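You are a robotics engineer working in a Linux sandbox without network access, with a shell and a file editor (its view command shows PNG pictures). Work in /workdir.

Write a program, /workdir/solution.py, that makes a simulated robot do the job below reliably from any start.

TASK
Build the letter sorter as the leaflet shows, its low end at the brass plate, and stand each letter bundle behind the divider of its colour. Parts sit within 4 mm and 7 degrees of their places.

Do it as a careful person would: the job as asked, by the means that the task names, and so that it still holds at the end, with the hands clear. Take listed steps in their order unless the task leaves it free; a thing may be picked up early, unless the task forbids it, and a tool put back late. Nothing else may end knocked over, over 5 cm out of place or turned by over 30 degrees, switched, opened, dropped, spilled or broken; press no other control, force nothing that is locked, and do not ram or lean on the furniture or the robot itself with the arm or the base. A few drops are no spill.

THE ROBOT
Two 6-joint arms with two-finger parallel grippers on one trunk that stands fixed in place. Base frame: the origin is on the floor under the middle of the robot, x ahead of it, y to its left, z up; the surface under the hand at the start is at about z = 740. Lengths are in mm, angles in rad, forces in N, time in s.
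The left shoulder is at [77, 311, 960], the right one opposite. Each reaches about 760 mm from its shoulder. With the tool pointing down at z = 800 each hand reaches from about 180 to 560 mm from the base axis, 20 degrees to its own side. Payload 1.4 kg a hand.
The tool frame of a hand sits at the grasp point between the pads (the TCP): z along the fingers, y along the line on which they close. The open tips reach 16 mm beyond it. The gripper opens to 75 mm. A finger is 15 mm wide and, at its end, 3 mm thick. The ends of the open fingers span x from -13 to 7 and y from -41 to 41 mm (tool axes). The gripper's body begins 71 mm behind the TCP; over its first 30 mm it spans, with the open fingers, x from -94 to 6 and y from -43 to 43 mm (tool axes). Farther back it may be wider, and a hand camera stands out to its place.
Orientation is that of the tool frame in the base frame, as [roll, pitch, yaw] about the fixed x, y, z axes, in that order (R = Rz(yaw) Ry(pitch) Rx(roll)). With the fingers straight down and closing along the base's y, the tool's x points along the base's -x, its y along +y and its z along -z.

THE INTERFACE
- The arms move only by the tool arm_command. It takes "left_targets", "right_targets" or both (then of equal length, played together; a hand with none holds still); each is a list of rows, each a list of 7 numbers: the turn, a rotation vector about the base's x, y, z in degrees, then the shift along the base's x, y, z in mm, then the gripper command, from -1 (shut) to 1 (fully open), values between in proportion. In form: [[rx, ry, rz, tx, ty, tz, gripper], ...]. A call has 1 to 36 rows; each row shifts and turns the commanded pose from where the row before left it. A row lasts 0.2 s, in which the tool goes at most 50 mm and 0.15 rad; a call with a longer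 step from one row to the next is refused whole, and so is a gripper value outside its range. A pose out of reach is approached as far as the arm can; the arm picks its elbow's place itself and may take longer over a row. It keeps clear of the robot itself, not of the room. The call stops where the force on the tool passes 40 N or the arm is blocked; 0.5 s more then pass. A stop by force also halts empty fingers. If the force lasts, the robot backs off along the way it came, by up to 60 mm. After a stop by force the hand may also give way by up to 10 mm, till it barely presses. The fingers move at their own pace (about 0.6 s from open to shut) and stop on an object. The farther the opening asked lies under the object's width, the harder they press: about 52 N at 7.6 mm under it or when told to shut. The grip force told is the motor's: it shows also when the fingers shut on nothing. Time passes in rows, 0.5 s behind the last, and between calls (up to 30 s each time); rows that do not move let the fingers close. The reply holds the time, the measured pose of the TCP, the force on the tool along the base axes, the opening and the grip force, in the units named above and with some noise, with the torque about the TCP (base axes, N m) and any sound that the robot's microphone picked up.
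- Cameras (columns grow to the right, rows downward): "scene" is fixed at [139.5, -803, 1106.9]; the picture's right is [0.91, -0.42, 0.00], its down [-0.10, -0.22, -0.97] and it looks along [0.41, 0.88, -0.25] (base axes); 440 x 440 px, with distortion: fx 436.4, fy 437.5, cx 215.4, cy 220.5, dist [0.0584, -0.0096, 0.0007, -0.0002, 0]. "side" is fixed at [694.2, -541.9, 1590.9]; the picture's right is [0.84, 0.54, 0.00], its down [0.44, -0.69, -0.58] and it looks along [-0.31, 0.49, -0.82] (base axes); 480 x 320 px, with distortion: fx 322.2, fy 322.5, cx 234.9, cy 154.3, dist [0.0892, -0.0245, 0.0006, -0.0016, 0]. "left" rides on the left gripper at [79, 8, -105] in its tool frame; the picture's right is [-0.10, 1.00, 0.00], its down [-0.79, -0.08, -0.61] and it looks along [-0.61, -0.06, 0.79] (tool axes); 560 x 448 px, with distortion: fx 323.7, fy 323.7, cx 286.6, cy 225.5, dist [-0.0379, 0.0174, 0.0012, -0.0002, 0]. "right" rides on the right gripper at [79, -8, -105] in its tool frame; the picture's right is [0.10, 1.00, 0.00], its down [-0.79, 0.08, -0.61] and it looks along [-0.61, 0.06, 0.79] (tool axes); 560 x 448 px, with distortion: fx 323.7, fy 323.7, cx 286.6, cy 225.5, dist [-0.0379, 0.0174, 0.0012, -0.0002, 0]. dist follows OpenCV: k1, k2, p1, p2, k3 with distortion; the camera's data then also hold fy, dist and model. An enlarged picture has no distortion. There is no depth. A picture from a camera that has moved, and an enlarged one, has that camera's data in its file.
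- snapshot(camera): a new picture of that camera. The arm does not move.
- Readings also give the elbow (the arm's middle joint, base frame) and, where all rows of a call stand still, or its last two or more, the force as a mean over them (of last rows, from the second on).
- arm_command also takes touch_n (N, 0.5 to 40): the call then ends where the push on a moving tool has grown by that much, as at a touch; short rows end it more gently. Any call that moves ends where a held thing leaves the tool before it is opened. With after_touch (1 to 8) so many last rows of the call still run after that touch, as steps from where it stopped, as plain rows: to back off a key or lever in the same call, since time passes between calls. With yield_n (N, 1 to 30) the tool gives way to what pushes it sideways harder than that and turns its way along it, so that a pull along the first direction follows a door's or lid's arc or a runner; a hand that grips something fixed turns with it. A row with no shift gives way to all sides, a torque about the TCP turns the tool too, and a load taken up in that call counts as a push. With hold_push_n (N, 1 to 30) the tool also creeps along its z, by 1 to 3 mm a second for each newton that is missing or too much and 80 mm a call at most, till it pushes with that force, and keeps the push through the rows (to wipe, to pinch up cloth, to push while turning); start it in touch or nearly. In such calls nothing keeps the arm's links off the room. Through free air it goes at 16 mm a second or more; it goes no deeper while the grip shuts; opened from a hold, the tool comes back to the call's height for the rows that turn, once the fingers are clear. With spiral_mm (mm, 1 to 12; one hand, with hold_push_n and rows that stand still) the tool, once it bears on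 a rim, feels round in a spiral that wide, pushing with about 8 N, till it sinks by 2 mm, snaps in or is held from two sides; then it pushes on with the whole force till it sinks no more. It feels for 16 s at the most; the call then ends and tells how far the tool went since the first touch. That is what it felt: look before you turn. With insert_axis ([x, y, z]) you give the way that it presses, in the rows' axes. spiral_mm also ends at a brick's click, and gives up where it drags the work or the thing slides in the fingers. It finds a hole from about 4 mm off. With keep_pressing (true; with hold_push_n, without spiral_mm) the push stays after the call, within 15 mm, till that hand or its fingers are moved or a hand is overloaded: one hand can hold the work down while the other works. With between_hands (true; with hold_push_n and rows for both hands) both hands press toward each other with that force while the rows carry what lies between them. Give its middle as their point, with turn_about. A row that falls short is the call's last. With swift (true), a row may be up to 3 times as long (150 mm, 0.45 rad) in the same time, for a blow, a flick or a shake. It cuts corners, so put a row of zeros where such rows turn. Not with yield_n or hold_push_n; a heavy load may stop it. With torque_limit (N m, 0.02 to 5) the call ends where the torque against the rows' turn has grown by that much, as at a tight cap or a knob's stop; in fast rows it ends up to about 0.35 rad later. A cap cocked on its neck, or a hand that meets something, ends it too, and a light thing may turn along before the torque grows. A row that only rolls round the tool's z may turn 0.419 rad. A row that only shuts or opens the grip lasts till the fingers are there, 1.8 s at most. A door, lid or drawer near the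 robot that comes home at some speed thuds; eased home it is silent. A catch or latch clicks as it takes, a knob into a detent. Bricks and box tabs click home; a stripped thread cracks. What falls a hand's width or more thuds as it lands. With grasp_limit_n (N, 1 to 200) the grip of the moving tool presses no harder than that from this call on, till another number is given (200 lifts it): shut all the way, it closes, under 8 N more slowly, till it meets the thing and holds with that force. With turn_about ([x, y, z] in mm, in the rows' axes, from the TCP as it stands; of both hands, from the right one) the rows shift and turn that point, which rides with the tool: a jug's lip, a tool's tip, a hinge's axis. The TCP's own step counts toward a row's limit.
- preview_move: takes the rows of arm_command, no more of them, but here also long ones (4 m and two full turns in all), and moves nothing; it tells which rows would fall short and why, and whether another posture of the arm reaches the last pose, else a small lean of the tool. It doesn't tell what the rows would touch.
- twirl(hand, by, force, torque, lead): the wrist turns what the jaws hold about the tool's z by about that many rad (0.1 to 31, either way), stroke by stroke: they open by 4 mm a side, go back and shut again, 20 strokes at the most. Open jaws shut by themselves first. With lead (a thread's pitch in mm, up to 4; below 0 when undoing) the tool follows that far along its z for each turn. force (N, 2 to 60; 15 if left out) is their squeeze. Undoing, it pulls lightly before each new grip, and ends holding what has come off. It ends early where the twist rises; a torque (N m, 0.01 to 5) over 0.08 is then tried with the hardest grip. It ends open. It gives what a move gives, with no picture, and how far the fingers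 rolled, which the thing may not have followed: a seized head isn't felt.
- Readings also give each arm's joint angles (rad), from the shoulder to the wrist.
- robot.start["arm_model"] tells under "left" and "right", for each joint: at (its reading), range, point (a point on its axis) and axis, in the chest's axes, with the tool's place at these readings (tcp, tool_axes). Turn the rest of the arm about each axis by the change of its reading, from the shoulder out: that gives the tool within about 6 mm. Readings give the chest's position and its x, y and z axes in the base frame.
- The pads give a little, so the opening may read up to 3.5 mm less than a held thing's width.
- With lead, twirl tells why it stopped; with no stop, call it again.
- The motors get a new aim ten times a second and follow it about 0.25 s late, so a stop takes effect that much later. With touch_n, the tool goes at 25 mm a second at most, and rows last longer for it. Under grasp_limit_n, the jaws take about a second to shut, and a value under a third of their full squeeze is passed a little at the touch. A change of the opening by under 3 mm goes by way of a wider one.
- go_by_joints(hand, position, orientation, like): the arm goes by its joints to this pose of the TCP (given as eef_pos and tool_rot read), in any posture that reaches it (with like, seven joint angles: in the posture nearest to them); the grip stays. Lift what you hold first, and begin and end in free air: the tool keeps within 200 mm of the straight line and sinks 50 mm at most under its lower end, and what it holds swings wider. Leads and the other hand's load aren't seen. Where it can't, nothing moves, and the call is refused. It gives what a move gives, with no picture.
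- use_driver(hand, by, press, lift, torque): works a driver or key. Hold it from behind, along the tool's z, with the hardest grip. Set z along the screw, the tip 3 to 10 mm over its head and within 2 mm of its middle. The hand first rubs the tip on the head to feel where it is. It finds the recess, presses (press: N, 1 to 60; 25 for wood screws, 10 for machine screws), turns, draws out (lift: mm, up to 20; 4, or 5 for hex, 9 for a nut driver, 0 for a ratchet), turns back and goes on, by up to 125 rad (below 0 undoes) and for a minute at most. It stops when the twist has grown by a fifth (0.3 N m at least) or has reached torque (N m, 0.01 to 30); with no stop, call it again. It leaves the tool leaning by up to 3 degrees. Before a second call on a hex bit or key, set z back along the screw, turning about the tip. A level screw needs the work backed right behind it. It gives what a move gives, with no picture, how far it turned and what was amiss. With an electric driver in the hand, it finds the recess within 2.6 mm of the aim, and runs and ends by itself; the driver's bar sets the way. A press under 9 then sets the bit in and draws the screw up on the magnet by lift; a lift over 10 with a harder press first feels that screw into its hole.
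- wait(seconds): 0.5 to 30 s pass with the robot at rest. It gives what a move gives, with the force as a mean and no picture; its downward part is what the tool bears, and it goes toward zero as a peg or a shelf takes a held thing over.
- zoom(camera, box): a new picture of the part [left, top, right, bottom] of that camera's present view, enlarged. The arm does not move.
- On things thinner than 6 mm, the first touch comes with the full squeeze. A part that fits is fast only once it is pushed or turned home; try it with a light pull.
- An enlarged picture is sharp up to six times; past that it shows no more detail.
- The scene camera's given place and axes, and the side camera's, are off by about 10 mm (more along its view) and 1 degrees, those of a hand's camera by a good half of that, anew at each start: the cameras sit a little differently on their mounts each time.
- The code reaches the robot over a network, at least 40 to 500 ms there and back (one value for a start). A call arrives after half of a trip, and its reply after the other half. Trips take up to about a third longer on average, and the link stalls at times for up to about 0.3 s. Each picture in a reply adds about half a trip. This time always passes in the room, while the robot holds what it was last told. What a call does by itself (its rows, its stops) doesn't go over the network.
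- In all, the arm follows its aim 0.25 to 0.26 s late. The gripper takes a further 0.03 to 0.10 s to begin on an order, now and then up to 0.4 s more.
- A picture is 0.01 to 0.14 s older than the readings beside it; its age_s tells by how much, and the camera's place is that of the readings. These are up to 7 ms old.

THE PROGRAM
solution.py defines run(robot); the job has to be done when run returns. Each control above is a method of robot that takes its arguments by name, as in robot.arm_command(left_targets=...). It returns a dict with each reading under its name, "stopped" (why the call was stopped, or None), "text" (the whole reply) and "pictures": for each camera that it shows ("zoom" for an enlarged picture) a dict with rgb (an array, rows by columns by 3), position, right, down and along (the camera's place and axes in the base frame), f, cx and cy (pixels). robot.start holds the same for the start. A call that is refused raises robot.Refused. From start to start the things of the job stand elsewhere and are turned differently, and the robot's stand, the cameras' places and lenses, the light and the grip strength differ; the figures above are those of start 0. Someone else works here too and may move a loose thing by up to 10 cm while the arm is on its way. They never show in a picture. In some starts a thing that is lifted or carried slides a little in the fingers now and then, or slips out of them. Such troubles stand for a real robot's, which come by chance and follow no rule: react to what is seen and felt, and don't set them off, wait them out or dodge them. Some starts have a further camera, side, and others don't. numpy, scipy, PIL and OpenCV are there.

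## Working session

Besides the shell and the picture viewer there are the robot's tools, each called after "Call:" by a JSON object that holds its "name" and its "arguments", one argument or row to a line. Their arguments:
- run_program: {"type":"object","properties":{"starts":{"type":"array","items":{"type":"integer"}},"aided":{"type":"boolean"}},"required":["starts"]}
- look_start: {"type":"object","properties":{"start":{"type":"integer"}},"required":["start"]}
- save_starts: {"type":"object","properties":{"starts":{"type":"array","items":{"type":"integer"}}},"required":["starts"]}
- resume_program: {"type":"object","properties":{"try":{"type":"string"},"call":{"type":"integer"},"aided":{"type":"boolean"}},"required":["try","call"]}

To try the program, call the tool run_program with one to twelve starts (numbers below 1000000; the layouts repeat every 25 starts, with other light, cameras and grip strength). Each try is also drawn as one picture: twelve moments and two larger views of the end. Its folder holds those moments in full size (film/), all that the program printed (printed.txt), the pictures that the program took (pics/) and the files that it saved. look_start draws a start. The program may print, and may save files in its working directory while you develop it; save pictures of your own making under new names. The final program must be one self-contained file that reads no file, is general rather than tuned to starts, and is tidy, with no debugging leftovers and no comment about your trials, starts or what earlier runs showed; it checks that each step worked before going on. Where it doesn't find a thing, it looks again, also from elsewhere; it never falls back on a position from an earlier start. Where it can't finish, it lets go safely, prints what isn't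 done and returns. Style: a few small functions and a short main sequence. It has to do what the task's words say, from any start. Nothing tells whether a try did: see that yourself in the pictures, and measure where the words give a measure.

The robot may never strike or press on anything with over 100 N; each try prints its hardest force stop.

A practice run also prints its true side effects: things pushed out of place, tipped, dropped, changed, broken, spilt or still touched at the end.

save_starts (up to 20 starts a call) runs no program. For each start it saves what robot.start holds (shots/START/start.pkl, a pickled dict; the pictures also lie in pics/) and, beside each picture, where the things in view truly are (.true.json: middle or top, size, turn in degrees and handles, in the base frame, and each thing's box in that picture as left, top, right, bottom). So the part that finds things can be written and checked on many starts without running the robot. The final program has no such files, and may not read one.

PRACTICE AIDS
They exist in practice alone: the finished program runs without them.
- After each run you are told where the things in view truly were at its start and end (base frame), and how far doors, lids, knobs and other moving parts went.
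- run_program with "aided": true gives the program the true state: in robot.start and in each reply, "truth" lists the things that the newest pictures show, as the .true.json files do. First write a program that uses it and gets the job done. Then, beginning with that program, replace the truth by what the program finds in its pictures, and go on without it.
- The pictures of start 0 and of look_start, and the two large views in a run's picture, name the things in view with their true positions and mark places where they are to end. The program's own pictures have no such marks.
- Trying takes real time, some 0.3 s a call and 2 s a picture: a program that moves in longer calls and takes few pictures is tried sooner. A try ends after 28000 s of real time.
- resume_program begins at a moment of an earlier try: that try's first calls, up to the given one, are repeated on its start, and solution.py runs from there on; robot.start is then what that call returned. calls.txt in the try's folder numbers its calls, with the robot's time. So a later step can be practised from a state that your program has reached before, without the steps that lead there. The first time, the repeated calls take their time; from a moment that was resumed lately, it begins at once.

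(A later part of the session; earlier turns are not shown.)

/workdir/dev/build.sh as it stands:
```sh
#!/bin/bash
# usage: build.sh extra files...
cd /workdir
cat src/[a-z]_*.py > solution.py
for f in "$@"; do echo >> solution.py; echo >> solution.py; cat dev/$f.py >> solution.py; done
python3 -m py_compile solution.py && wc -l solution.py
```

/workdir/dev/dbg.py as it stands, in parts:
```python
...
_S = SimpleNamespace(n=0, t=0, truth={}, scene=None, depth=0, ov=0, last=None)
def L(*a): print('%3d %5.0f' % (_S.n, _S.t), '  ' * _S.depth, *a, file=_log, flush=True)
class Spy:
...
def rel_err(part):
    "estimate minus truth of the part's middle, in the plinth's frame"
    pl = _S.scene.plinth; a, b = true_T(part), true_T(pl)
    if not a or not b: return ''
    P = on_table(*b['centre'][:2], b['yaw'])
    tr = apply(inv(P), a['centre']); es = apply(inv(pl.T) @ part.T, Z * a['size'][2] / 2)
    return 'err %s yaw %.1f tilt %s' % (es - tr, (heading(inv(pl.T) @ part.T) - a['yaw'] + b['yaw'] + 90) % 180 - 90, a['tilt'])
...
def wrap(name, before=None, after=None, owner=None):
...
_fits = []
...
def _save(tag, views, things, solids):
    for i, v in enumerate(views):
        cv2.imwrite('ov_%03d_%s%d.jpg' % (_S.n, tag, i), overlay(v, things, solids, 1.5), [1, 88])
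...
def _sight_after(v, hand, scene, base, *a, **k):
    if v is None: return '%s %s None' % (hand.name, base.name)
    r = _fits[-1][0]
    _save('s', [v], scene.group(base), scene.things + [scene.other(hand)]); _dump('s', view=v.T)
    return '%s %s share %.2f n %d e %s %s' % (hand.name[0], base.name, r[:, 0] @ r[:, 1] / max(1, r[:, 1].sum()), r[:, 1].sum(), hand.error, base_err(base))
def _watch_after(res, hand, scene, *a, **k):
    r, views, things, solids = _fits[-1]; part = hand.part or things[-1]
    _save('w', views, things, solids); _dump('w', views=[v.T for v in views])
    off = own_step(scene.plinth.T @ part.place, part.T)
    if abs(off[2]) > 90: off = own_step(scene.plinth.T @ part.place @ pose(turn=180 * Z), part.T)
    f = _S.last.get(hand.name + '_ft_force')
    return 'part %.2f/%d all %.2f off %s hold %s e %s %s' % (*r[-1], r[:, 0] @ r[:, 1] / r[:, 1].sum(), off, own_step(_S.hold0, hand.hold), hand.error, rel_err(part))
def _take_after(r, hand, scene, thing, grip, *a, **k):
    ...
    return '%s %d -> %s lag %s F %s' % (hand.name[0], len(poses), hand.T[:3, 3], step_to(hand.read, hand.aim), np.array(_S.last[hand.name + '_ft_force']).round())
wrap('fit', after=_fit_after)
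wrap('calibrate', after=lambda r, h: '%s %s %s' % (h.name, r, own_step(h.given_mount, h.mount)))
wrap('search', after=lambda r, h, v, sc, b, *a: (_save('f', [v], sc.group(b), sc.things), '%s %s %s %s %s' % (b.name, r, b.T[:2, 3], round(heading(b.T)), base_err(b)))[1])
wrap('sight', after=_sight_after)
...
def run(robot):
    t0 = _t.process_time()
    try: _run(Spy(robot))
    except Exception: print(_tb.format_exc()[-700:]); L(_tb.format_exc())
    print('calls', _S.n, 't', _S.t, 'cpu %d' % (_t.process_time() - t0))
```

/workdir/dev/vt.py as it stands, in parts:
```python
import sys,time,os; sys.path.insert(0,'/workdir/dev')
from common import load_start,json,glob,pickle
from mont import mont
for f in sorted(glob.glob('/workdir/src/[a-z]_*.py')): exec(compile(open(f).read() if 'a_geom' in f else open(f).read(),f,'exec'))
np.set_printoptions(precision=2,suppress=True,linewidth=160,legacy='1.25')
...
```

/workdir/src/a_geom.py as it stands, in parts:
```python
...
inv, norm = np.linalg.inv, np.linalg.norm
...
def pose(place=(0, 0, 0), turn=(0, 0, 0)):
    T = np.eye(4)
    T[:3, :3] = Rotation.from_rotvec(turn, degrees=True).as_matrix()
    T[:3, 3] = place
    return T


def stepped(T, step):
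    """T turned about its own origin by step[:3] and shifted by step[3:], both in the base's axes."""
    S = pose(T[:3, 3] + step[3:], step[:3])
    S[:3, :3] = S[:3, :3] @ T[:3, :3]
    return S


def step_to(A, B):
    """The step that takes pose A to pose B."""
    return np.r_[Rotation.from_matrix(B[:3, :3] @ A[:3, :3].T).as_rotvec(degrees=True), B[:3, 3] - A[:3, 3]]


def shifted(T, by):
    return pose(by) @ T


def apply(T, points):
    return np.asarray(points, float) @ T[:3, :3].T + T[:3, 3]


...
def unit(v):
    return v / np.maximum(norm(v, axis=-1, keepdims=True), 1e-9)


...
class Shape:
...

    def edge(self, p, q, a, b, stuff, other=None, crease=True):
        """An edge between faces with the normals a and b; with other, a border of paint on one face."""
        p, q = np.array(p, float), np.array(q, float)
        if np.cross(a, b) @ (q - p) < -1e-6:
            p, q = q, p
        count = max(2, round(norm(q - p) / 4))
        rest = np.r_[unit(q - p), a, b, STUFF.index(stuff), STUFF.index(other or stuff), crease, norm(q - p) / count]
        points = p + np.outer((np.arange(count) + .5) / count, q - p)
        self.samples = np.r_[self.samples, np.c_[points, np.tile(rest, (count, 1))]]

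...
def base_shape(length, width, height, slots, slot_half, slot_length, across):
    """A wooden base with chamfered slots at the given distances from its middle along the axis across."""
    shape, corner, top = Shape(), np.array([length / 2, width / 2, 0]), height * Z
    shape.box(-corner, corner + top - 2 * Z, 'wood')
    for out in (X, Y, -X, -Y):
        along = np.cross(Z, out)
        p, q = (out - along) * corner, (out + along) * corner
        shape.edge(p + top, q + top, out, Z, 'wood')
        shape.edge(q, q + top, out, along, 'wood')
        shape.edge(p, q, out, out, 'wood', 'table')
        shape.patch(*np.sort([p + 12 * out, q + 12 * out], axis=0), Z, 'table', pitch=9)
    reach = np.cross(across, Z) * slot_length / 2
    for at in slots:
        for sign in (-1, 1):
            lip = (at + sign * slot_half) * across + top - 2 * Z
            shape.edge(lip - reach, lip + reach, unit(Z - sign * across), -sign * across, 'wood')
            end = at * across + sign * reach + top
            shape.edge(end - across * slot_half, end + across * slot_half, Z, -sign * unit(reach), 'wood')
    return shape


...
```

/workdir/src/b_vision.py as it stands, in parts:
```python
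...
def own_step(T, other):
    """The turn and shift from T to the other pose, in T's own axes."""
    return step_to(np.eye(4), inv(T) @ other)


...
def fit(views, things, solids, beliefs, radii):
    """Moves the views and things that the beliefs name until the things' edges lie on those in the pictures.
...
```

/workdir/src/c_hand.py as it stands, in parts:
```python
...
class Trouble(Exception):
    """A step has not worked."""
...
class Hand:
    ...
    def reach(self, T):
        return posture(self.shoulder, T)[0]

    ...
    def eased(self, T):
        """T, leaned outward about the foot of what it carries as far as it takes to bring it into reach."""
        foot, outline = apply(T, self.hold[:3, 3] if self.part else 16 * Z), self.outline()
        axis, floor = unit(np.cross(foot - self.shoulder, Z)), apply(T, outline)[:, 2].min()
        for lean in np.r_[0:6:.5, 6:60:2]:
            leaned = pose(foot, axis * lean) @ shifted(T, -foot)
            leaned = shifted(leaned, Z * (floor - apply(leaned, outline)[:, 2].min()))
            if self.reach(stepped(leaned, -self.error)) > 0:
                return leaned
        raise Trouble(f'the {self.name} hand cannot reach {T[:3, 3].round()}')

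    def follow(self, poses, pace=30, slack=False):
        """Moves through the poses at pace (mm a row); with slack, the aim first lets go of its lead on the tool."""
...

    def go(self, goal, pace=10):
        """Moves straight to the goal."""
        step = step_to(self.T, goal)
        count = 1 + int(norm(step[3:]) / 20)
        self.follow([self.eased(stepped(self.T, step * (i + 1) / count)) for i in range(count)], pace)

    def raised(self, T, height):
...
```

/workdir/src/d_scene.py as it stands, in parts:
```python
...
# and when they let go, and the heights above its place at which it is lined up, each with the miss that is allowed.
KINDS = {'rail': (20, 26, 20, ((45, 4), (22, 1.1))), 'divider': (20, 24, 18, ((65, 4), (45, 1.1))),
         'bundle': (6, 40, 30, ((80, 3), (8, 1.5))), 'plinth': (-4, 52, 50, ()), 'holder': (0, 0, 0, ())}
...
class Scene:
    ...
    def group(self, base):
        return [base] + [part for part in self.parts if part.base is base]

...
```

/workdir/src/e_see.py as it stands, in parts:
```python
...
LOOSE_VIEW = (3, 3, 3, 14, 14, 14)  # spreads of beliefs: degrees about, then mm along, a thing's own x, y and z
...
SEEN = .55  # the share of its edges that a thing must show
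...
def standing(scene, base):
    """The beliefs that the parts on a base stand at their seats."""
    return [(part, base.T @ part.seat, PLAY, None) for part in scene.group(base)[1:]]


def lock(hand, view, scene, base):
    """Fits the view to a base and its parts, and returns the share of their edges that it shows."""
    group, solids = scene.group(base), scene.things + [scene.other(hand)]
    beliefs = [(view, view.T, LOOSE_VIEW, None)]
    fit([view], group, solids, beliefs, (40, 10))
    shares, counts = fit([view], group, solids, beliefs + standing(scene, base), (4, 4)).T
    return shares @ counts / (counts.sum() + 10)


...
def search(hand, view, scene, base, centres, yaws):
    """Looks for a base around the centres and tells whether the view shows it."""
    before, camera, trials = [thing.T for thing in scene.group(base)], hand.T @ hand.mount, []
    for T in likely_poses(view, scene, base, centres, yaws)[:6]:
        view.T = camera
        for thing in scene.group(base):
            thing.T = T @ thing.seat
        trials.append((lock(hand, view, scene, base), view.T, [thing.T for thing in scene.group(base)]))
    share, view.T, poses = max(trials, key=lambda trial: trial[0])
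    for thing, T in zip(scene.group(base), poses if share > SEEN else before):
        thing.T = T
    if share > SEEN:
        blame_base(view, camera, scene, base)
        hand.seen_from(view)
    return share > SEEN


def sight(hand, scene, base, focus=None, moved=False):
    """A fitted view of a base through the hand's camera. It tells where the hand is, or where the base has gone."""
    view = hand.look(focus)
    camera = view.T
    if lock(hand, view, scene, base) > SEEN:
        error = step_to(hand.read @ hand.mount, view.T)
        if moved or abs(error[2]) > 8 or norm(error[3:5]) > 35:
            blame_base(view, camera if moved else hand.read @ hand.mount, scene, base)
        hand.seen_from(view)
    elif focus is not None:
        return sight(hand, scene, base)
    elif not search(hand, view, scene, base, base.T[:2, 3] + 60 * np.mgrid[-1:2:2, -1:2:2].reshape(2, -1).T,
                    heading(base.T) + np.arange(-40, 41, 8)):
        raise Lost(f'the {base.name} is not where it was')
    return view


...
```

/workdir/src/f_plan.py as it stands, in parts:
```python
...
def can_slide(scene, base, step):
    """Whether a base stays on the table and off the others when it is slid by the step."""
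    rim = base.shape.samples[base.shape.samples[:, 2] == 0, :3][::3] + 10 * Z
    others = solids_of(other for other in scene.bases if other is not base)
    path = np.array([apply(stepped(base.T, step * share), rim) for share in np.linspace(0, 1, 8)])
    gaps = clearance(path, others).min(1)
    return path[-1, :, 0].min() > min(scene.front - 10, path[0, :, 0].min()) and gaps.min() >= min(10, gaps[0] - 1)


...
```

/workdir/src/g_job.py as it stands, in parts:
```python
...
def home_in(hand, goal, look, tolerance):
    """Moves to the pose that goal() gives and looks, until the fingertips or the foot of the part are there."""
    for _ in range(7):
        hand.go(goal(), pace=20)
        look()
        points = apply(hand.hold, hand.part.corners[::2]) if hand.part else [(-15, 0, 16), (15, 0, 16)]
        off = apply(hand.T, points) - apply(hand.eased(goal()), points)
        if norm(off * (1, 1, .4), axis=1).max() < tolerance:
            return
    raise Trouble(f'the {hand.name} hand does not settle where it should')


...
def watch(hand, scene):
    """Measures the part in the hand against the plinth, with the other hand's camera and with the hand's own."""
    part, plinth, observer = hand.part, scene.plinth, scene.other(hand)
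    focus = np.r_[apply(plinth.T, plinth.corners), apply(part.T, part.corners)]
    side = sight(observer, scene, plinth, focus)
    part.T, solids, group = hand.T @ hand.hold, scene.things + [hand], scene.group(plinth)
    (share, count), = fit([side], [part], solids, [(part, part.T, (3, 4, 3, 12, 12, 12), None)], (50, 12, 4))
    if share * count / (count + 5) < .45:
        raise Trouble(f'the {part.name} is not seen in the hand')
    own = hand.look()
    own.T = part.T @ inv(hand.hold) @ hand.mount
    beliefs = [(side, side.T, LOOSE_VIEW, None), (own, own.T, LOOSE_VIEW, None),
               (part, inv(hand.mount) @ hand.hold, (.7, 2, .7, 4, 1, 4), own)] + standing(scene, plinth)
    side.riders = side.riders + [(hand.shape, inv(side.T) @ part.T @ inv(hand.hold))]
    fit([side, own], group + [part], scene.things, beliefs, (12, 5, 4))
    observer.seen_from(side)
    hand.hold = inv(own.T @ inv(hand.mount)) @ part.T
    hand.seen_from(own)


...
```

```bash
cd /workdir && python3 - <<'E'
def sub(p,a,b):
    s=open(p).read();assert a in s,(p,a);open(p,'w').write(s.replace(a,b))
sub('src/a_geom.py',"        shape.edge(p, q, out, out, 'wood', 'table')\n","")
sub('src/a_geom.py',"def edge(self, p, q, a, b, stuff, other=None, crease=True):","def edge(self, p, q, a, b, stuff, other=None, crease=True, pitch=4):")
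sub('src/a_geom.py',"round(norm(q - p) / 4))","round(norm(q - p) / pitch))")
sub('src/a_geom.py',"crease, norm(q - p) / count]","crease, min(4, norm(q - p) / count)]")
sub('src/a_geom.py',"""top - 2 * Z
            shape.edge(lip - reach, lip + reach, unit(Z - sign * across), -sign * across, 'wood')""","""top - 1.5 * Z
            shape.edge(lip - reach, lip + reach, unit(Z - sign * across), -sign * across, 'wood', pitch=8)""")
sub('src/f_plan.py',"    rim = base.shape.samples[base.shape.samples[:, 2] == 0, :3][::3] + 10 * Z\n","    rim = base.shape.samples[::3, :3] * (1, 1, 0) + 10 * Z\n")
sub('src/e_see.py','''    beliefs = [(view, view.T, LOOSE_VIEW, None)]
    fit([view], group, solids, beliefs, (40, 10))
    shares, counts = fit([view], group, solids, beliefs + standing(scene, base), (4, 4)).T
    return shares @ counts / (counts.sum() + 10)
''','''    beliefs, trials = [(view, view.T, LOOSE_VIEW, None)], []
    start = [mover.T for mover in [view] + group]
    for radii in ((5, 5), (40, 10)):
        place_all([view] + group, start)
        fit([view], group, solids, beliefs, radii)
        shares, counts = fit([view], group, solids, beliefs + standing(scene, base), (4, 4)).T
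        trials.append((shares @ counts / (counts.sum() + 10), [mover.T for mover in [view] + group]))
        if trials[0][0] > .85:
            break
    share, poses = max(trials, key=lambda trial: trial[0])
    place_all([view] + group, poses)
    return share
''')
sub('src/e_see.py','''def lock(''','''def place_all(movers, poses):
    for mover, T in zip(movers, poses):
        mover.T = T


def lock(''')
sub('src/e_see.py','''    for thing, T in zip(scene.group(base), poses if share > SEEN else before):
        thing.T = T
''','''    place_all(scene.group(base), poses if share > SEEN else before)
''')
sub('src/g_job.py',"side = sight(observer, scene, plinth, focus)","side = sight(observer, scene, plinth, focus, moved=True)")
sub('src/e_see.py',"        return sight(hand, scene, base)\n","        return sight(hand, scene, base, moved=moved)\n")
sub('dev/dbg.py',"""    r = _fits[-1][0]
    _save('s'""","""    _save('s'""")
sub('dev/dbg.py',"""'%s %s share %.2f n %d e %s %s' % (hand.name[0], base.name, r[:, 0] @ r[:, 1] / max(1, r[:, 1].sum()), r[:, 1].sum(), hand.error""","""'%s %s share %.2f e %s %s' % (hand.name[0], base.name, _S.share, hand.error""")
sub('dev/dbg.py',"wrap('fit', after=_fit_after)\n","wrap('fit', after=_fit_after)\nwrap('lock', after=lambda r, *a, **k: setattr(_S, 'share', r))\n")
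E
dev/build.sh dbg
```

```text
1141 solution.py
```

Call:
{"name": "run_program", "arguments": {
  "starts": [0],
  "aided": true
}}

```text
start 0: the program ran to its end; ended at 201 s after 88 calls; force stops 0; side effects: none; picture: runs/011_start0/film.png
truly, at the start (base frame, mm): sorter plinth middle [486.0, -50.0, 752.0], turned 90.0 degrees; stepped rail middle [595.0, 212.0, 797.0], turned -84.0 degrees; stepped rail middle [632.0, 216.0, 797.0], turned -84.0 degrees; green divider middle [521.0, 205.0, 794.0], turned -84.0 degrees; yellow divider middle [411.0, 194.0, 794.0], turned -84.0 degrees; red divider middle [558.0, 209.0, 794.0], turned -84.0 degrees; blue divider middle [448.0, 198.0, 794.0], turned -84.0 degrees; black divider middle [484.0, 201.0, 794.0], turned -84.0 degrees; green letter bundle middle [551.0, -312.0, 793.0], turned -109.0 degrees; yellow letter bundle middle [441.0, -274.0, 793.0], turned -109.0 degrees; red letter bundle middle [606.0, -331.0, 793.0], turned -109.0 degrees; blue letter bundle middle [496.0, -293.0, 793.0], turned -109.0 degrees; letter holder middle [523.0, -302.0, 753.0], turned -109.0 degrees; board holder middle [521.0, 205.0, 751.0], turned -84.0 degrees
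truly, at the end (base frame, mm): sorter plinth middle [379.0, -37.0, 752.0], turned 90.0 degrees; stepped rail middle [524.0, 205.0, 797.0], turned -86.0 degrees; stepped rail middle [379.0, -86.0, 799.0], turned -180.0 degrees; green divider middle [447.0, 198.0, 794.0], turned -86.0 degrees; yellow divider middle [336.0, 191.0, 794.0], turned -86.0 degrees; red divider middle [488.0, 201.0, 794.0], turned -86.0 degrees; blue divider middle [373.0, 193.0, 794.0], turned -86.0 degrees; black divider middle [410.0, 195.0, 794.0], turned -86.0 degrees; green letter bundle middle [551.0, -312.0, 793.0], turned -109.0 degrees; yellow letter bundle middle [441.0, -274.0, 793.0], turned -109.0 degrees; red letter bundle middle [606.0, -331.0, 793.0], turned -109.0 degrees; blue letter bundle middle [496.0, -293.0, 793.0], turned -109.0 degrees; letter holder middle [523.0, -302.0, 753.0], turned -109.0 degrees; board holder middle [450.0, 198.0, 751.0], turned -86.0 degrees; sorter leaflet middle [800.0, -116.0, 873.0], turned -85.0 degrees
e, part)
    ~~~~~^^^^^^^^^^^^^
  File "solution.py", line 1084, in g
    try: r = f(*a, **k)
             ~^^^^^^^^^
  File "solution.py", line 1003, in build
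    observer.travel(lookout(observer, scene.plinth.T @ place, scene.plinth.T @ place @ grip), scene.headroom())
    ~~~~~~~~~~~~~~~^^^^^^^^^^^^^^^^^^^^^^^^^^^^^^^^^^^^^^^^^^^^^^^^^^^^^^^^^^^^^^^^^^^^^^^^^^^^^^^^^^^^^^^^^^^^
  File "solution.py", line 494, in travel
    self.follow([self.eased(T) for T in path], slack=True)
                 ~~~~~~~~~~^^^
  File "solution.py", line 458, in eased
    raise Trouble(f'the {self.name} hand cannot reach {T[:3, 3].round()}')
<run_path>.Trouble: the right hand cannot reach [ 228. -227.  984.]

calls 88 t 200.5 cpu 52
```

```bash
cd /workdir; d=$(ls -d runs/*_start0 | tail -1); grep -v -e follow -e 'sight r plinth' $d/log.txt | cut -c1-180 | sed -n '28,130p'
```

```text
 55   150      sight l board holder share 0.87 e [ -0.6   1.2   0.2 -16.8  18.1  -2. ] err [-15.2  11.2] 2.2
 57   156      grip l 0 -> 5.2
 57   156    take width 5.2 off [ 0.1  0.1 -0.2 -1.  -1.2 -1.4]
 58   158    put first rail
 61   164      watch part 0.90/220 all 0.94 off [  4.7   5.9  -0.2 -32.3   9.2 120.6] hold [ -0.2  -0.   -0.2   0.1  -0.2 -15.4] e [ 1.   0.6 -0.2  9.6  8.8 -4.1] err [-0.2 -0.3  0
 64   168      watch part 0.92/300 all 0.94 off [-0.2 -0.3 -0.   0.1  0.  45. ] hold [ -0.3  -0.1  -0.2   0.3  -0.3 -15.5] e [ 0.8  0.6  0.2 11.3  9.3 -3.5] err [-0.2 -0.2  1. ] ya
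 67   172      watch part 0.91/302 all 0.90 off [-0.  -0.2 -0.1  2.4 -0.3 19.9] hold [ -0.1  -0.1  -0.2   0.4  -0.  -15.3] e [ 1.   0.7  0.2 10.7  9.2 -4.1] err [-0.7  0.2  0.9] ya
 70   175      watch part 0.92/301 all 0.93 off [ 0.5  0.1 -0.1 -0.5  2.5 23.7] hold [ -0.2  -0.2  -0.2   0.4  -0.1 -15.7] e [ 0.8  0.6  0.  10.   8.6 -3.7] err [-0.1 -0.4  0.7] ya
 73   178      watch part 0.92/301 all 0.92 off [-0.1 -0.2 -0.1  1.2  0.4 21.6] hold [ -0.1  -0.2  -0.3   0.4   0.1 -15.4] e [ 0.9  0.7  0.1  9.9  8.4 -4. ] err [-0.5 -0.1  0.6] ya
 76   182      watch part 0.92/301 all 0.90 off [-0.1 -0.3 -0.2  1.   0.1 21.5] hold [ -0.   -0.2  -0.3   0.4   0.2 -15.4] e [ 0.9  0.7 -0.   8.8  7.3 -3.7] err [-1.2 -0.2  0.5] ya
 79   185      watch part 0.91/301 all 0.90 off [-0.1 -0.1  0.2  0.7 -1.  20.5] hold [ -0.1  -0.2  -0.3   0.4   0.1 -15.5] e [ 1.   0.7 -0.1  8.7  7.6 -4.1] err [-1.1  0.5  0.5] ya
 82   188      watch part 0.91/301 all 0.91 off [ 0.1  0.2  0.2 -0.7  0.1 22.7] hold [ -0.1  -0.1  -0.3   0.3   0.1 -15.3] e [ 0.9  0.7 -0.   9.   7.5 -4.1] err [-1.   0.4  0.7] ya
 85   193      watch part 0.88/212 all 0.90 off [0.3 0.  0.1 0.1 0.3 2.4] hold [  0.1  -0.4  -0.1   0.7   0.1 -15.5] e [ 0.9  0.6  0.1  9.6  7.5 -3.2] err [-1.1  0.1  0.4] yaw 0.1 
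 85   193      let_go 
 87   198        grip l 20 -> 20.3
 88   200  build second rail
 88   200    !! build the right hand cannot reach [ 228. -227.  984.]
 88   200  Traceback (most recent call last):
  File "solution.py", line 1139, in run
    try: _run(Spy(robot))
         ~~~~^^^^^^^^^^^^
  File "solution.py", line 1024, in run
    build(scene, part)
    ~~~~~^^^^^^^^^^^^^
  File "solution.py", line 1084, in g
    try: r = f(*a, **k)
             ~^^^^^^^^^
  File "solution.py", line 1003, in build
    observer.travel(lookout(observer, scene.plinth.T @ place, scene.plinth.T @ place @ grip), scene.headroom())
    ~~~~~~~~~~~~~~~^^^^^^^^^^^^^^^^^^^^^^^^^^^^^^^^^^^^^^^^^^^^^^^^^^^^^^^^^^^^^^^^^^^^^^^^^^^^^^^^^^^^^^^^^^^^
  File "solution.py", line 494, in travel
                 ~~~~~~~~~~^^^
  File "solution.py", line 458, in eased
    raise Trouble(f'the {self.name} hand cannot reach {T[:3, 3].round()}')
<run_path>.Trouble: the right hand cannot reach [ 228. -227.  984.]
```

```bash
cd /workdir && cat > dev/ed.py <<'E'
def sub(p,a,b):
    p='/workdir/'+(p if '/' in p else __import__('glob').glob('/workdir/src/'+p+'_*.py')[0][9:])
    s=open(p).read();assert s.count(a)==1,(p,s.count(a),a);open(p,'w').write(s.replace(a,b))
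E
python3 - <<'E'
import sys;sys.path.insert(0,'dev')
from ed import sub
sub('c','''        """T, leaned outward about the foot of what it carries as far as it takes to bring it into reach."""''','''        """T, leaned out or in about the foot of what it carries as far as it takes to bring it into reach."""''')
sub('c','''        for lean in np.r_[0:6:.5, 6:60:2]:
            leaned = pose(foot, axis * lean) @ shifted(T, -foot)
            leaned = shifted(leaned, Z * (floor - apply(leaned, outline)[:, 2].min()))
            if self.reach(stepped(leaned, -self.error)) > 0:
                return leaned
        raise Trouble(f'the {self.name} hand cannot reach {T[:3, 3].round()}')
''','''        for lean in sorted(np.r_[-20:6:.5, 6:60:2], key=abs):
            leaned = pose(foot, axis * lean) @ shifted(T, -foot)
            leaned = shifted(leaned, Z * (floor - apply(leaned, outline)[:, 2].min()))
            if self.reach(stepped(leaned, -self.error)) > 0:
                return leaned
        return T
''')
sub('c','''        self.follow([self.eased(T) for T in path], slack=True)
''','''        self.follow([self.eased(T) for T in path], slack=True)
        self.aim = self.read
''')
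sub('c','''    def go(self, goal, pace=10):
        """Moves straight to the goal."""
        step = step_to(self.T, goal)
        count = 1 + int(norm(step[3:]) / 20)
        self.follow([self.eased(stepped(self.T, step * (i + 1) / count)) for i in range(count)], pace)
''','''    def go(self, *goals, pace=10):
        """Moves straight from one goal to the next."""
        path = []
        for start, goal in zip((self.T,) + goals, goals):
            step = step_to(start, goal)
            path += [stepped(start, step * share) for share in np.linspace(0, 1, 2 + int(norm(step[3:]) / 20))[1:]]
        self.follow([self.eased(T) for T in path], pace)
''')
sub('g','''    """Moves to the pose that goal() gives and looks, until the fingertips or the foot of the part are there."""
    for _ in range(7):
        hand.go(goal(), pace=20)
''','''    """Moves to the pose that goal() gives and looks, until the fingertips or the foot of the part are there.

    It always arrives from above, so that the joints' friction acts as it will on the way down.
    """
    for _ in range(7):
        hand.go(shifted(goal(), 10 * Z), goal(), pace=15)
''')
sub('d',"((45, 4), (22, 1.1))","((45, 4), (22, 1.4))")
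sub('d',"((65, 4), (45, 1.1))","((65, 4), (45, 1.4))")
sub('dev/dbg.py',"print(_tb.format_exc()[-700:])","print(_tb.format_exc()[-160:])")
sub('dev/dbg.py',"'part %.2f/%d all %.2f off %s hold %s e %s %s' % (*r[-1], r[:, 0] @ r[:, 1] / r[:, 1].sum(), off, own_step(_S.hold0, hand.hold), hand.error, rel_err(part))","'%.2f/%d %.2f off %s hold %s %s' % (*r[-1], r[:, 0] @ r[:, 1] / r[:, 1].sum(), off, own_step(_S.hold0, hand.hold), rel_err(part))")
sub('dev/dbg.py',"def L(*a): print('%3d %5.0f' % (_S.n, _S.t), '  ' * _S.depth, *a, file=_log, flush=True)","def L(*a): print('%3d %4.0f' % (_S.n, _S.t), ' ' * _S.depth, ' '.join(' '.join(map(str, a)).split()).replace('[ ', '[').replace(' ]', ']').replace('-0. ', '0 ').replace('. ', ' ').replace('.]', ']'), file=_log, flush=True)")
E
dev/build.sh dbg
```

```text
1147 solution.py
```

Call:
{"name": "run_program", "arguments": {
  "starts": [0,1,3,4],
  "aided": true
}}

```text
start 0: the program ran to its end; ended at 526 s after 226 calls; force stops 0; side effects: none; picture: runs/012_start0/film.png
truly, at the start (base frame, mm): sorter plinth middle [486.0, -50.0, 752.0], turned 90.0 degrees; stepped rail middle [595.0, 212.0, 797.0], turned -84.0 degrees; stepped rail middle [632.0, 216.0, 797.0], turned -84.0 degrees; green divider middle [521.0, 205.0, 794.0], turned -84.0 degrees; yellow divider middle [411.0, 194.0, 794.0], turned -84.0 degrees; red divider middle [558.0, 209.0, 794.0], turned -84.0 degrees; blue divider middle [448.0, 198.0, 794.0], turned -84.0 degrees; black divider middle [484.0, 201.0, 794.0], turned -84.0 degrees; green letter bundle middle [551.0, -312.0, 793.0], turned -109.0 degrees; yellow letter bundle middle [441.0, -274.0, 793.0], turned -109.0 degrees; red letter bundle middle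 [606.0, -331.0, 793.0], turned -109.0 degrees; blue letter bundle middle [496.0, -293.0, 793.0], turned -109.0 degrees; letter holder middle [523.0, -302.0, 753.0], turned -109.0 degrees; board holder middle [521.0, 205.0, 751.0], turned -84.0 degrees
truly, at the end (base frame, mm): sorter plinth middle [409.0, -54.0, 752.0], turned 100.0 degrees; stepped rail middle [400.0, -5.0, 799.0], turned -170.0 degrees; stepped rail middle [417.0, -103.0, 799.0], turned -170.0 degrees; green divider middle [488.0, -41.0, 812.0], turned -80.0 degrees; yellow divider middle [341.0, 236.0, 794.0], turned -89.0 degrees; red divider middle [409.0, -54.0, 840.0], turned 100.0 degrees; blue divider middle [369.0, -61.0, 854.0], turned 100.0 degrees; black divider middle [330.0, -67.0, 868.0], turned 100.0 degrees; green letter bundle middle [551.0, -312.0, 793.0], turned -109.0 degrees; yellow letter bundle middle [441.0, -274.0, 793.0], turned -109.0 degrees; red letter bundle middle [606.0, -331.0, 793.0], turned -109.0 degrees; blue letter bundle middle [496.0, -293.0, 793.0], turned -109.0 degrees; board holder middle [456.0, 221.0, 751.0], turned -89.0 degrees; letter holder middle [523.0, -302.0, 753.0], turned -109.0 degrees
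^^^^^^^^^
  File "solution.py", line 706, in sight
    raise Lost(f'the {base.name} is not where it was')
<run_path>.Lost: the board holder is not where it was

calls 226 t 524.8 cpu 100

start 1: the program ran to its end; ended at 451 s after 277 calls; force stops 0; side effects: none; picture: runs/012_start1/film.png
truly, at the start (base frame, mm): sorter plinth middle [506.0, 22.0, 752.0], turned -76.0 degrees; stepped rail middle [584.0, 269.0, 797.0], turned -105.0 degrees; stepped rail middle [619.0, 259.0, 797.0], turned -105.0 degrees; green divider middle [512.0, 288.0, 794.0], turned -105.0 degrees; yellow divider middle [405.0, 318.0, 794.0], turned -105.0 degrees; red divider middle [548.0, 279.0, 794.0], turned -105.0 degrees; blue divider middle [441.0, 308.0, 794.0], turned -105.0 degrees; black divider middle [477.0, 298.0, 794.0], turned -105.0 degrees; green letter bundle middle [570.0, -282.0, 793.0], turned -109.0 degrees; yellow letter bundle middle [460.0, -244.0, 793.0], turned -109.0 degrees; red letter bundle middle [625.0, -301.0, 793.0], turned -109.0 degrees; blue letter bundle middle [515.0, -263.0, 793.0], turned -109.0 degrees; letter holder middle [542.0, -273.0, 753.0], turned -109.0 degrees; board holder middle [512.0, 288.0, 751.0], turned -105.0 degrees
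truly, at the end (base frame, mm): sorter plinth middle [423.0, 30.0, 752.0], turned -97.0 degrees; stepped rail middle [416.0, -20.0, 799.0], turned -7.0 degrees; stepped rail middle [429.0, 79.0, 799.0], turned -7.0 degrees; green divider middle [343.0, 39.0, 812.0], turned -97.0 degrees; yellow divider middle [369.0, 315.0, 794.0], turned -105.0 degrees; red divider middle [422.0, 30.0, 840.0], turned -97.0 degrees; blue divider middle [462.0, 25.0, 854.0], turned -97.0 degrees; black divider middle [502.0, 20.0, 868.0], turned -97.0 degrees; green letter bundle middle [570.0, -282.0, 793.0], turned -109.0 degrees; yellow letter bundle middle [460.0, -244.0, 793.0], turned -109.0 degrees; red letter bundle middle [625.0, -301.0, 793.0], turned -109.0 degrees; blue letter bundle middle [515.0, -263.0, 793.0], turned -109.0 degrees; board holder middle [474.0, 289.0, 751.0], turned -105.0 degrees; letter holder middle [542.0, -273.0, 753.0], turned -109.0 degrees
the first rail has not gone in
^^^^^^^^^
  File "solution.py", line 706, in sight
    raise Lost(f'the {base.name} is not where it was')
<run_path>.Lost: the board holder is not where it was

calls 277 t 450.4 cpu 101

start 3: the program ran to its end; ended at 305 s after 178 calls; force stops 0; side effects: ls rail0 is still touched; picture: runs/012_start3/film.png
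truly, at the start (base frame, mm): sorter plinth middle [468.0, -5.0, 752.0], turned -178.0 degrees; stepped rail middle [567.0, 322.0, 797.0], turned -67.0 degrees; stepped rail middle [601.0, 336.0, 797.0], turned -67.0 degrees; green divider middle [499.0, 293.0, 794.0], turned -67.0 degrees; yellow divider middle [397.0, 249.0, 794.0], turned -67.0 degrees; red divider middle [533.0, 307.0, 794.0], turned -67.0 degrees; blue divider middle [431.0, 264.0, 794.0], turned -67.0 degrees; black divider middle [465.0, 278.0, 794.0], turned -67.0 degrees; green letter bundle middle [536.0, -259.0, 793.0], turned -82.0 degrees; yellow letter bundle middle [421.0, -274.0, 793.0], turned -82.0 degrees; red letter bundle middle [594.0, -251.0, 793.0], turned -82.0 degrees; blue letter bundle middle [479.0, -266.0, 793.0], turned -82.0 degrees; letter holder middle [508.0, -262.0, 753.0], turned -82.0 degrees; board holder middle [499.0, 293.0, 751.0], turned -67.0 degrees
truly, at the end (base frame, mm): sorter plinth middle [308.0, -3.0, 758.0], turned 171.0 degrees; stepped rail middle [257.0, 0.0, 797.0], turned -98.0 degrees; stepped rail middle [334.0, -11.0, 820.0], turned -98.0 degrees; green divider middle [498.0, 293.0, 794.0], turned -67.0 degrees; yellow divider middle [391.0, 253.0, 794.0], turned -67.0 degrees; red divider middle [532.0, 307.0, 794.0], turned -67.0 degrees; blue divider middle [430.0, 264.0, 794.0], turned -67.0 degrees; black divider middle [464.0, 279.0, 794.0], turned -67.0 degrees; green letter bundle middle [536.0, -259.0, 793.0], turned -82.0 degrees; yellow letter bundle middle [421.0, -274.0, 793.0], turned -82.0 degrees; red letter bundle middle [594.0, -251.0, 793.0], turned -82.0 degrees; blue letter bundle middle [479.0, -266.0, 793.0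], turned -82.0 degrees; letter holder middle [508.0, -262.0, 753.0], turned -82.0 degrees; board holder middle [498.0, 293.0, 751.0], turned -67.0 degrees
the first rail has not gone in
the plinth is not where it was
the plinth is not where it was
the second rail has not gone in
^^^^^^^^^
  File "solution.py", line 1019, in build
    raise Trouble(f'the {part.name} cannot be put in')
<run_path>.Trouble: the second rail cannot be put in

calls 178 t 299.6 cpu 82

start 4: the program ran to its end; ended at 181 s after 87 calls; force stops 0; side effects: ls rail1 is still touched; picture: runs/012_start4/film.png
truly, at the start (base frame, mm): sorter plinth middle [503.0, -69.0, 752.0], turned -85.0 degrees; stepped rail middle [549.0, 176.0, 797.0], turned -99.0 degrees; stepped rail middle [586.0, 170.0, 797.0], turned -99.0 degrees; green divider middle [476.0, 188.0, 794.0], turned -99.0 degrees; yellow divider middle [366.0, 205.0, 794.0], turned -99.0 degrees; red divider middle [513.0, 182.0, 794.0], turned -99.0 degrees; blue divider middle [403.0, 199.0, 794.0], turned -99.0 degrees; black divider middle [439.0, 193.0, 794.0], turned -99.0 degrees; green letter bundle middle [523.0, -321.0, 793.0], turned -88.0 degrees; yellow letter bundle middle [407.0, -325.0, 793.0], turned -88.0 degrees; red letter bundle middle [581.0, -318.0, 793.0], turned -88.0 degrees; blue letter bundle middle [465.0, -323.0, 793.0], turned -88.0 degrees; letter holder middle [494.0, -322.0, 753.0], turned -88.0 degrees; board holder middle [476.0, 188.0, 751.0], turned -99.0 degrees
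truly, at the end (base frame, mm): sorter plinth middle [394.0, -38.0, 752.0], turned -95.0 degrees; stepped rail middle [523.0, 174.0, 797.0], turned -100.0 degrees; stepped rail middle [397.0, 11.0, 844.0], turned -5.0 degrees; green divider middle [450.0, 186.0, 794.0], turned -100.0 degrees; yellow divider middle [336.0, 199.0, 794.0], turned -100.0 degrees; red divider middle [487.0, 180.0, 794.0], turned -100.0 degrees; blue divider middle [377.0, 198.0, 794.0], turned -100.0 degrees; black divider middle [413.0, 192.0, 794.0], turned -100.0 degrees; green letter bundle middle [523.0, -321.0, 793.0], turned -88.0 degrees; yellow letter bundle middle [407.0, -325.0, 793.0], turned -88.0 degrees; red letter bundle middle [581.0, -318.0, 793.0], turned -88.0 degrees; blue letter bundle middle [465.0, -323.0, 793.0], turned -88.0 degrees; board holder middle [450.0, 186.0, 751.0], turned -100.0 degrees; letter holder middle [494.0, -322.0, 753.0], turned -88.0 degrees
the first rail is not seen in the hand
the first rail is not seen in the hand
the first rail is not seen in the hand
~^^^^^^^^^
  File "solution.py", line 1019, in build
    raise Trouble(f'the {part.name} cannot be put in')
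<run_path>.Trouble: the first rail cannot be put in

calls 87 t 180.6 cpu 56
```

```bash
cd /workdir; for s in 3 4; do echo == $s; grep -v -e follow  runs/012_start$s/log.txt | cut -c1-170 | head -60 | grep -v -e grip -e let_go -e '^  '; done
```

```text
== 3
 11   26  search letter holder True [500.6 -265.6] -84 err [-7.4 -3.6] -1.6
 11   26  face_brass_plate
 13   36   sight l plinth share 0.75 e [0.3 -0.7 0 2.5 1 0.8] err [0.2 -3.5] 179.3
 14   36   sight l plinth share 0.66 e [0.2 -0.5 -0.3 5.1 1 -0.6] err [0.2 -3.5] 179.3
 15   41  face_brass_plate err [0.2 -3.5] -0.7
 15   41  slide plinth [0 0 0 -90 -15 0]
 16   51   take right plinth x 77 lean 0
 18   55    sight r plinth share 0.80 e [-1.9 1.2 -2.3 1.4 -9.9 -2] err [0.2 -3.5] -0.7
 20   59    search plinth True [407 10.1] 171 err [-2 -2.9] -1.1
 20   59    sight r plinth share 0.05 e [-2.1 1.7 -2.3 0.5 -10.1 -0.9] err [-2 -2.9] -1.1
 22   64    sight r plinth share 0.74 e [-2.1 1.2 -2.2 1.4 -9.6 -1.6] err [-2 -2.9] -1.1
 24   67   take width 41.6 off [0.8 0 0 -2.4 -1 -0.1]
 31   78   sight r plinth share 0.79 e [-2.2 2 -2.2 -0.1 -9.7 0.8] err [-5.8 -1.6] -1.5
 31   78  build first rail
 31   78   slide board holder [0 0 0 -20 0 0]
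 32   91    take left yellow divider x 0 lean 0
 34   95     sight l board holder share 0.86 e [-0.5 -1.5 0.1 2.1 -0.5 -0.2] err [4.3 -3.4] -1.0
 36   97     sight l board holder share 0.87 e [-0.5 -1.5 0.1 2.2 -0.8 -0] err [4.3 -3.4] -1.0
 38  102    take width 3.2 off [-0.2 0.1 0.5 1.6 -1.1 1.8]
 45  113    sight l board holder share 0.70 e [-0.4 -1.5 0.1 2.1 -0.7 -0.6] err [4.4 -1.8] -0.7
 45  113   slide board holder [0 0 0 -20 0 0]
 46  116    take left yellow divider x 0 lean 0
 48  118     sight l board holder share 0.76 e [-0.5 -1.6 0.1 2.1 -0.4 -0.3] err [4.4 -1.8] -0.7
 50  120     sight l board holder share 0.73 e [-0.4 -1.5 0.1 2.3 -1.2 -0] err [4.4 -1.8] -0.7
 52  126    take width 3.0 off [0.1 0 0 2.4 -0.6 1.3]
 59  136    sight l board holder share 0.75 e [-0.5 -1.4 0.1 2.3 -1.4 -0.9] err [4.6 -4] -1.2
 61  141   sight r plinth share 0.84 e [-1.5 2.9 -2.1 -2.5 -6.9 -4.3] err [-5.8 -1.6] -1.5
 61  141   take left first rail x -60 lean -19
 63  149    sight l board holder share 0.83 e [0.7 -0.7 -0.1 6.7 -2.2 -1.3] err [4.6 -4] -1.2
 65  152    sight l board holder share 0.84 e [0.8 -0.4 0 7.5 -1.8 -1.1] err [4.6 -4] -1.2
 67  155    sight l board holder share 0.85 e [0.9 -0.4 0.1 7.4 -0.6 -1.6] err [4.6 -4] -1.2
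 69  159   take width 5.2 off [-0.1 0.3 -0.1 -0.3 -1.4 -0.3]
 70  161   put first rail
 72  167    sight r plinth share 0.83 e [-1.5 2.9 -2.1 -2.5 -6.9 -4.3] err [-5.8 -1.4] -1.5
 73  167    watch 0.97/199 0.92 off [-0.6 -0.1 -0.2 3 -9 132.1] hold [0.2 0.1 -0.1 -0.8 0.2 -2.1] err [-3.5 -1.9 0.1] yaw -0.2 tilt 0
 75  171    sight r plinth share 0.79 e [-1.6 3.1 -2.1 -2.9 -7 -3.9] err [-7 -1.4] -1.6
 76  171    watch 0.97/249 0.90 off [0 -0.2 0 0.4 -2.6 45.5] hold [0.3 0.2 -0.1 -0.1 0.2 -1.4] err [-1.9 -0.4 0.5] yaw 0.0 tilt 1
 78  174    sight r plinth share 0.78 e [-1.6 3.1 -2.1 -3 -7 -3.8] err [-7.2 -1.4] -1.5
 79  174    watch 0.98/248 0.90 off [-0.2 0.1 0.1 -1.5 1.1 20.9] hold [0.2 0 -0.2 -0.3 0 -1.3] err [-1.8 -1.5 -0.1] yaw 0.1 tilt 1
 81  176    sight r plinth share 0.78 e [-1.5 3.1 -2.1 -2.9 -7 -4.1] err [-7.1 -1.4] -1.5
 82  176    watch 0.98/249 0.89 off [-0.2 0.1 0.1 -1.4 1.1 21.3] hold [0.1 0 -0.2 -0.2 -0.1 -1.3] err [-1.8 -1.3 0.3] yaw 0.1 tilt 1
 84  179    sight r plinth share 0.78 e [-1.6 3.1 -2.1 -2.8 -7 -3.9] err [-6.9 -1.4] -1.5
 85  179    watch 0.98/248 0.91 off [0 0.1 0.1 1 -0.4 22.1] hold [0.3 0 -0.2 0 0.2 -0.6] err [-1.8 -1.3 1.1] yaw 0.1 tilt 1
 87  182    sight r plinth share 0.78 e [-1.4 2.6 -2.1 -2.3 -6.9 -4.9] err [-4.6 -0.9] -1.5
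== 4
 11   28  search letter holder True [497.1 -323.9] -88 err [3.1 -1.9] 0.3
 11   28  face_brass_plate
 13   39   sight r plinth share 0.89 e [1.3 -2 -0.1 -1.6 1.6 3.7] err [2.3 -1] -179.4
 14   39   sight r plinth share 0.83 e [1.1 -2 -0.2 -1.9 1.9 3.8] err [2.3 -1] -179.4
 15   42  face_brass_plate err [2.3 -1] 0.6
 15   42  slide plinth [0 0 -10 -110 30 0]
 16   51   take right plinth x 77 lean 0
 18   55    sight r plinth share 0.85 e [0 -2.5 0 2 2.4 0] err [2.3 -1] 0.6
 20   59    sight r plinth share 0.73 e [0.5 -2.2 0.1 2.3 1 -1.2] err [2.3 -1] 0.6
 22   60    sight r plinth share 0.72 e [0.5 -2.2 -0.2 3.2 -0.9 -1.2] err [2.3 -1] 0.6
 24   62    sight r plinth share 0.72 e [0.3 -2.2 -0.2 2.9 -0.8 -0.8] err [2.3 -1] 0.6
 26   66   take width 41.9 off [-0.4 -0.1 0 0 0.3 -0.7]
 33   79   sight r plinth share 0.77 e [0.6 -2.6 -0.2 3.7 -0.3 -2] err [2.9 -1.4] 0.8
 33   79  build first rail
 33   79   slide board holder [0 0 0 -40 0 0]
 34   91    take left yellow divider x 0 lean 0
 36   96     sight l board holder share 0.82 e [-1.5 0.3 0.4 -2 -1.3 -1.7] err [-0.3 1.6] 0.3
 38   99     sight l board holder share 0.77 e [-1.5 0.4 0.6 -1.9 -0.1 -1.4] err [-0.3 1.6] 0.3
 40  104    take width 3.2 off [0.3 0.3 0.3 -1 -0.2 1.4]
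 47  115    sight l board holder share 0.73 e [-1.4 0.6 0.6 -2.4 0 -2.3] err [-0.2 3.7] 1.0
 47  115   slide board holder [0 0 0 -20 0 0]
 48  118    take left yellow divider x 0 lean 0
 50  120     sight l board holder share 0.66 e [-1.3 0.5 0.5 -2.3 -0.9 -1.7] err [-0.2 3.7] 1.0
 52  122     sight l board holder share 0.65 e [-1.3 0.5 0.4 -2.5 -0.9 -1.7] err [-0.2 3.7] 1.0
 54  127    take width 3.1 off [0.1 -0.1 0.3 -1.6 -0.5 0.1]
 61  137    sight l board holder share 0.74 e [-1.3 0.6 0.4 -2.8 -0.8 -2.2] err [-1.6 2.1] 1.0
 63  141   sight r plinth share 0.90 e [0.8 -2 -0.3 -0.1 0.1 4] err [2.9 -1.4] 0.8
 63  141   take left first rail x -60 lean 10
 65  145    sight l board holder share 0.85 e [-1.4 -0.6 0.5 -2.5 3 -0.1] err [-1.6 2.1] 1.0
 67  148    sight l board holder share 0.83 e [-1.4 -0.7 0.6 -2.4 4.2 0.1] err [-1.6 2.1] 1.0
 69  151    sight l board holder share 0.75 e [-1.2 -0.2 0.7 -1.2 3.9 -0.7] err [-1.6 2.1] 1.0
 71  155   take width 5.1 off [0 0 -0.3 -1.7 -0.3 -1]
 72  157   put first rail
 74  163    sight r plinth share 0.85 e [0.8 -1.9 -0.3 -0.1 0.1 4.4] err [2.5 -0.3] 1.0
 75  163    watch 0.91/187 0.89 off [0.6 0.6 -1.3 2 -5.7 124.5] hold [0.8 -0.2 -0.1 0 0.3 -1.7] err [-0.4 0.3 0.5] yaw -0.3 tilt 1
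 77  166    sight r plinth share 0.80 e [0.7 -1.9 -0.3 -0.2 0.1 4.4] err [2.3 -1] 1.0
 77  166    !! watch the first rail is not seen in the hand
 77  166    !! put the first rail is not seen in the hand
 77  166   put first rail
 79  170    sight r plinth share 0.83 e [0.8 -1.9 -0.3 -0.2 0.2 4.3] err [2.3 -0.4] 1.0
 80  170    watch 0.91/214 0.88 off [0.5 0 0.8 0.1 2.1 127.2] hold [0.7 -0.1 0 -0.2 0.3 -1.6] err [-0.4 -0.4 0.2] yaw -0.2 tilt 0
 82  174    sight r plinth share 0.80 e [0.7 -2 -0.3 -0.2 0.1 4.3] err [2.5 -1] 1.0
 82  174    !! watch the first rail is not seen in the hand
 82  174    !! put the first rail is not seen in the hand
```

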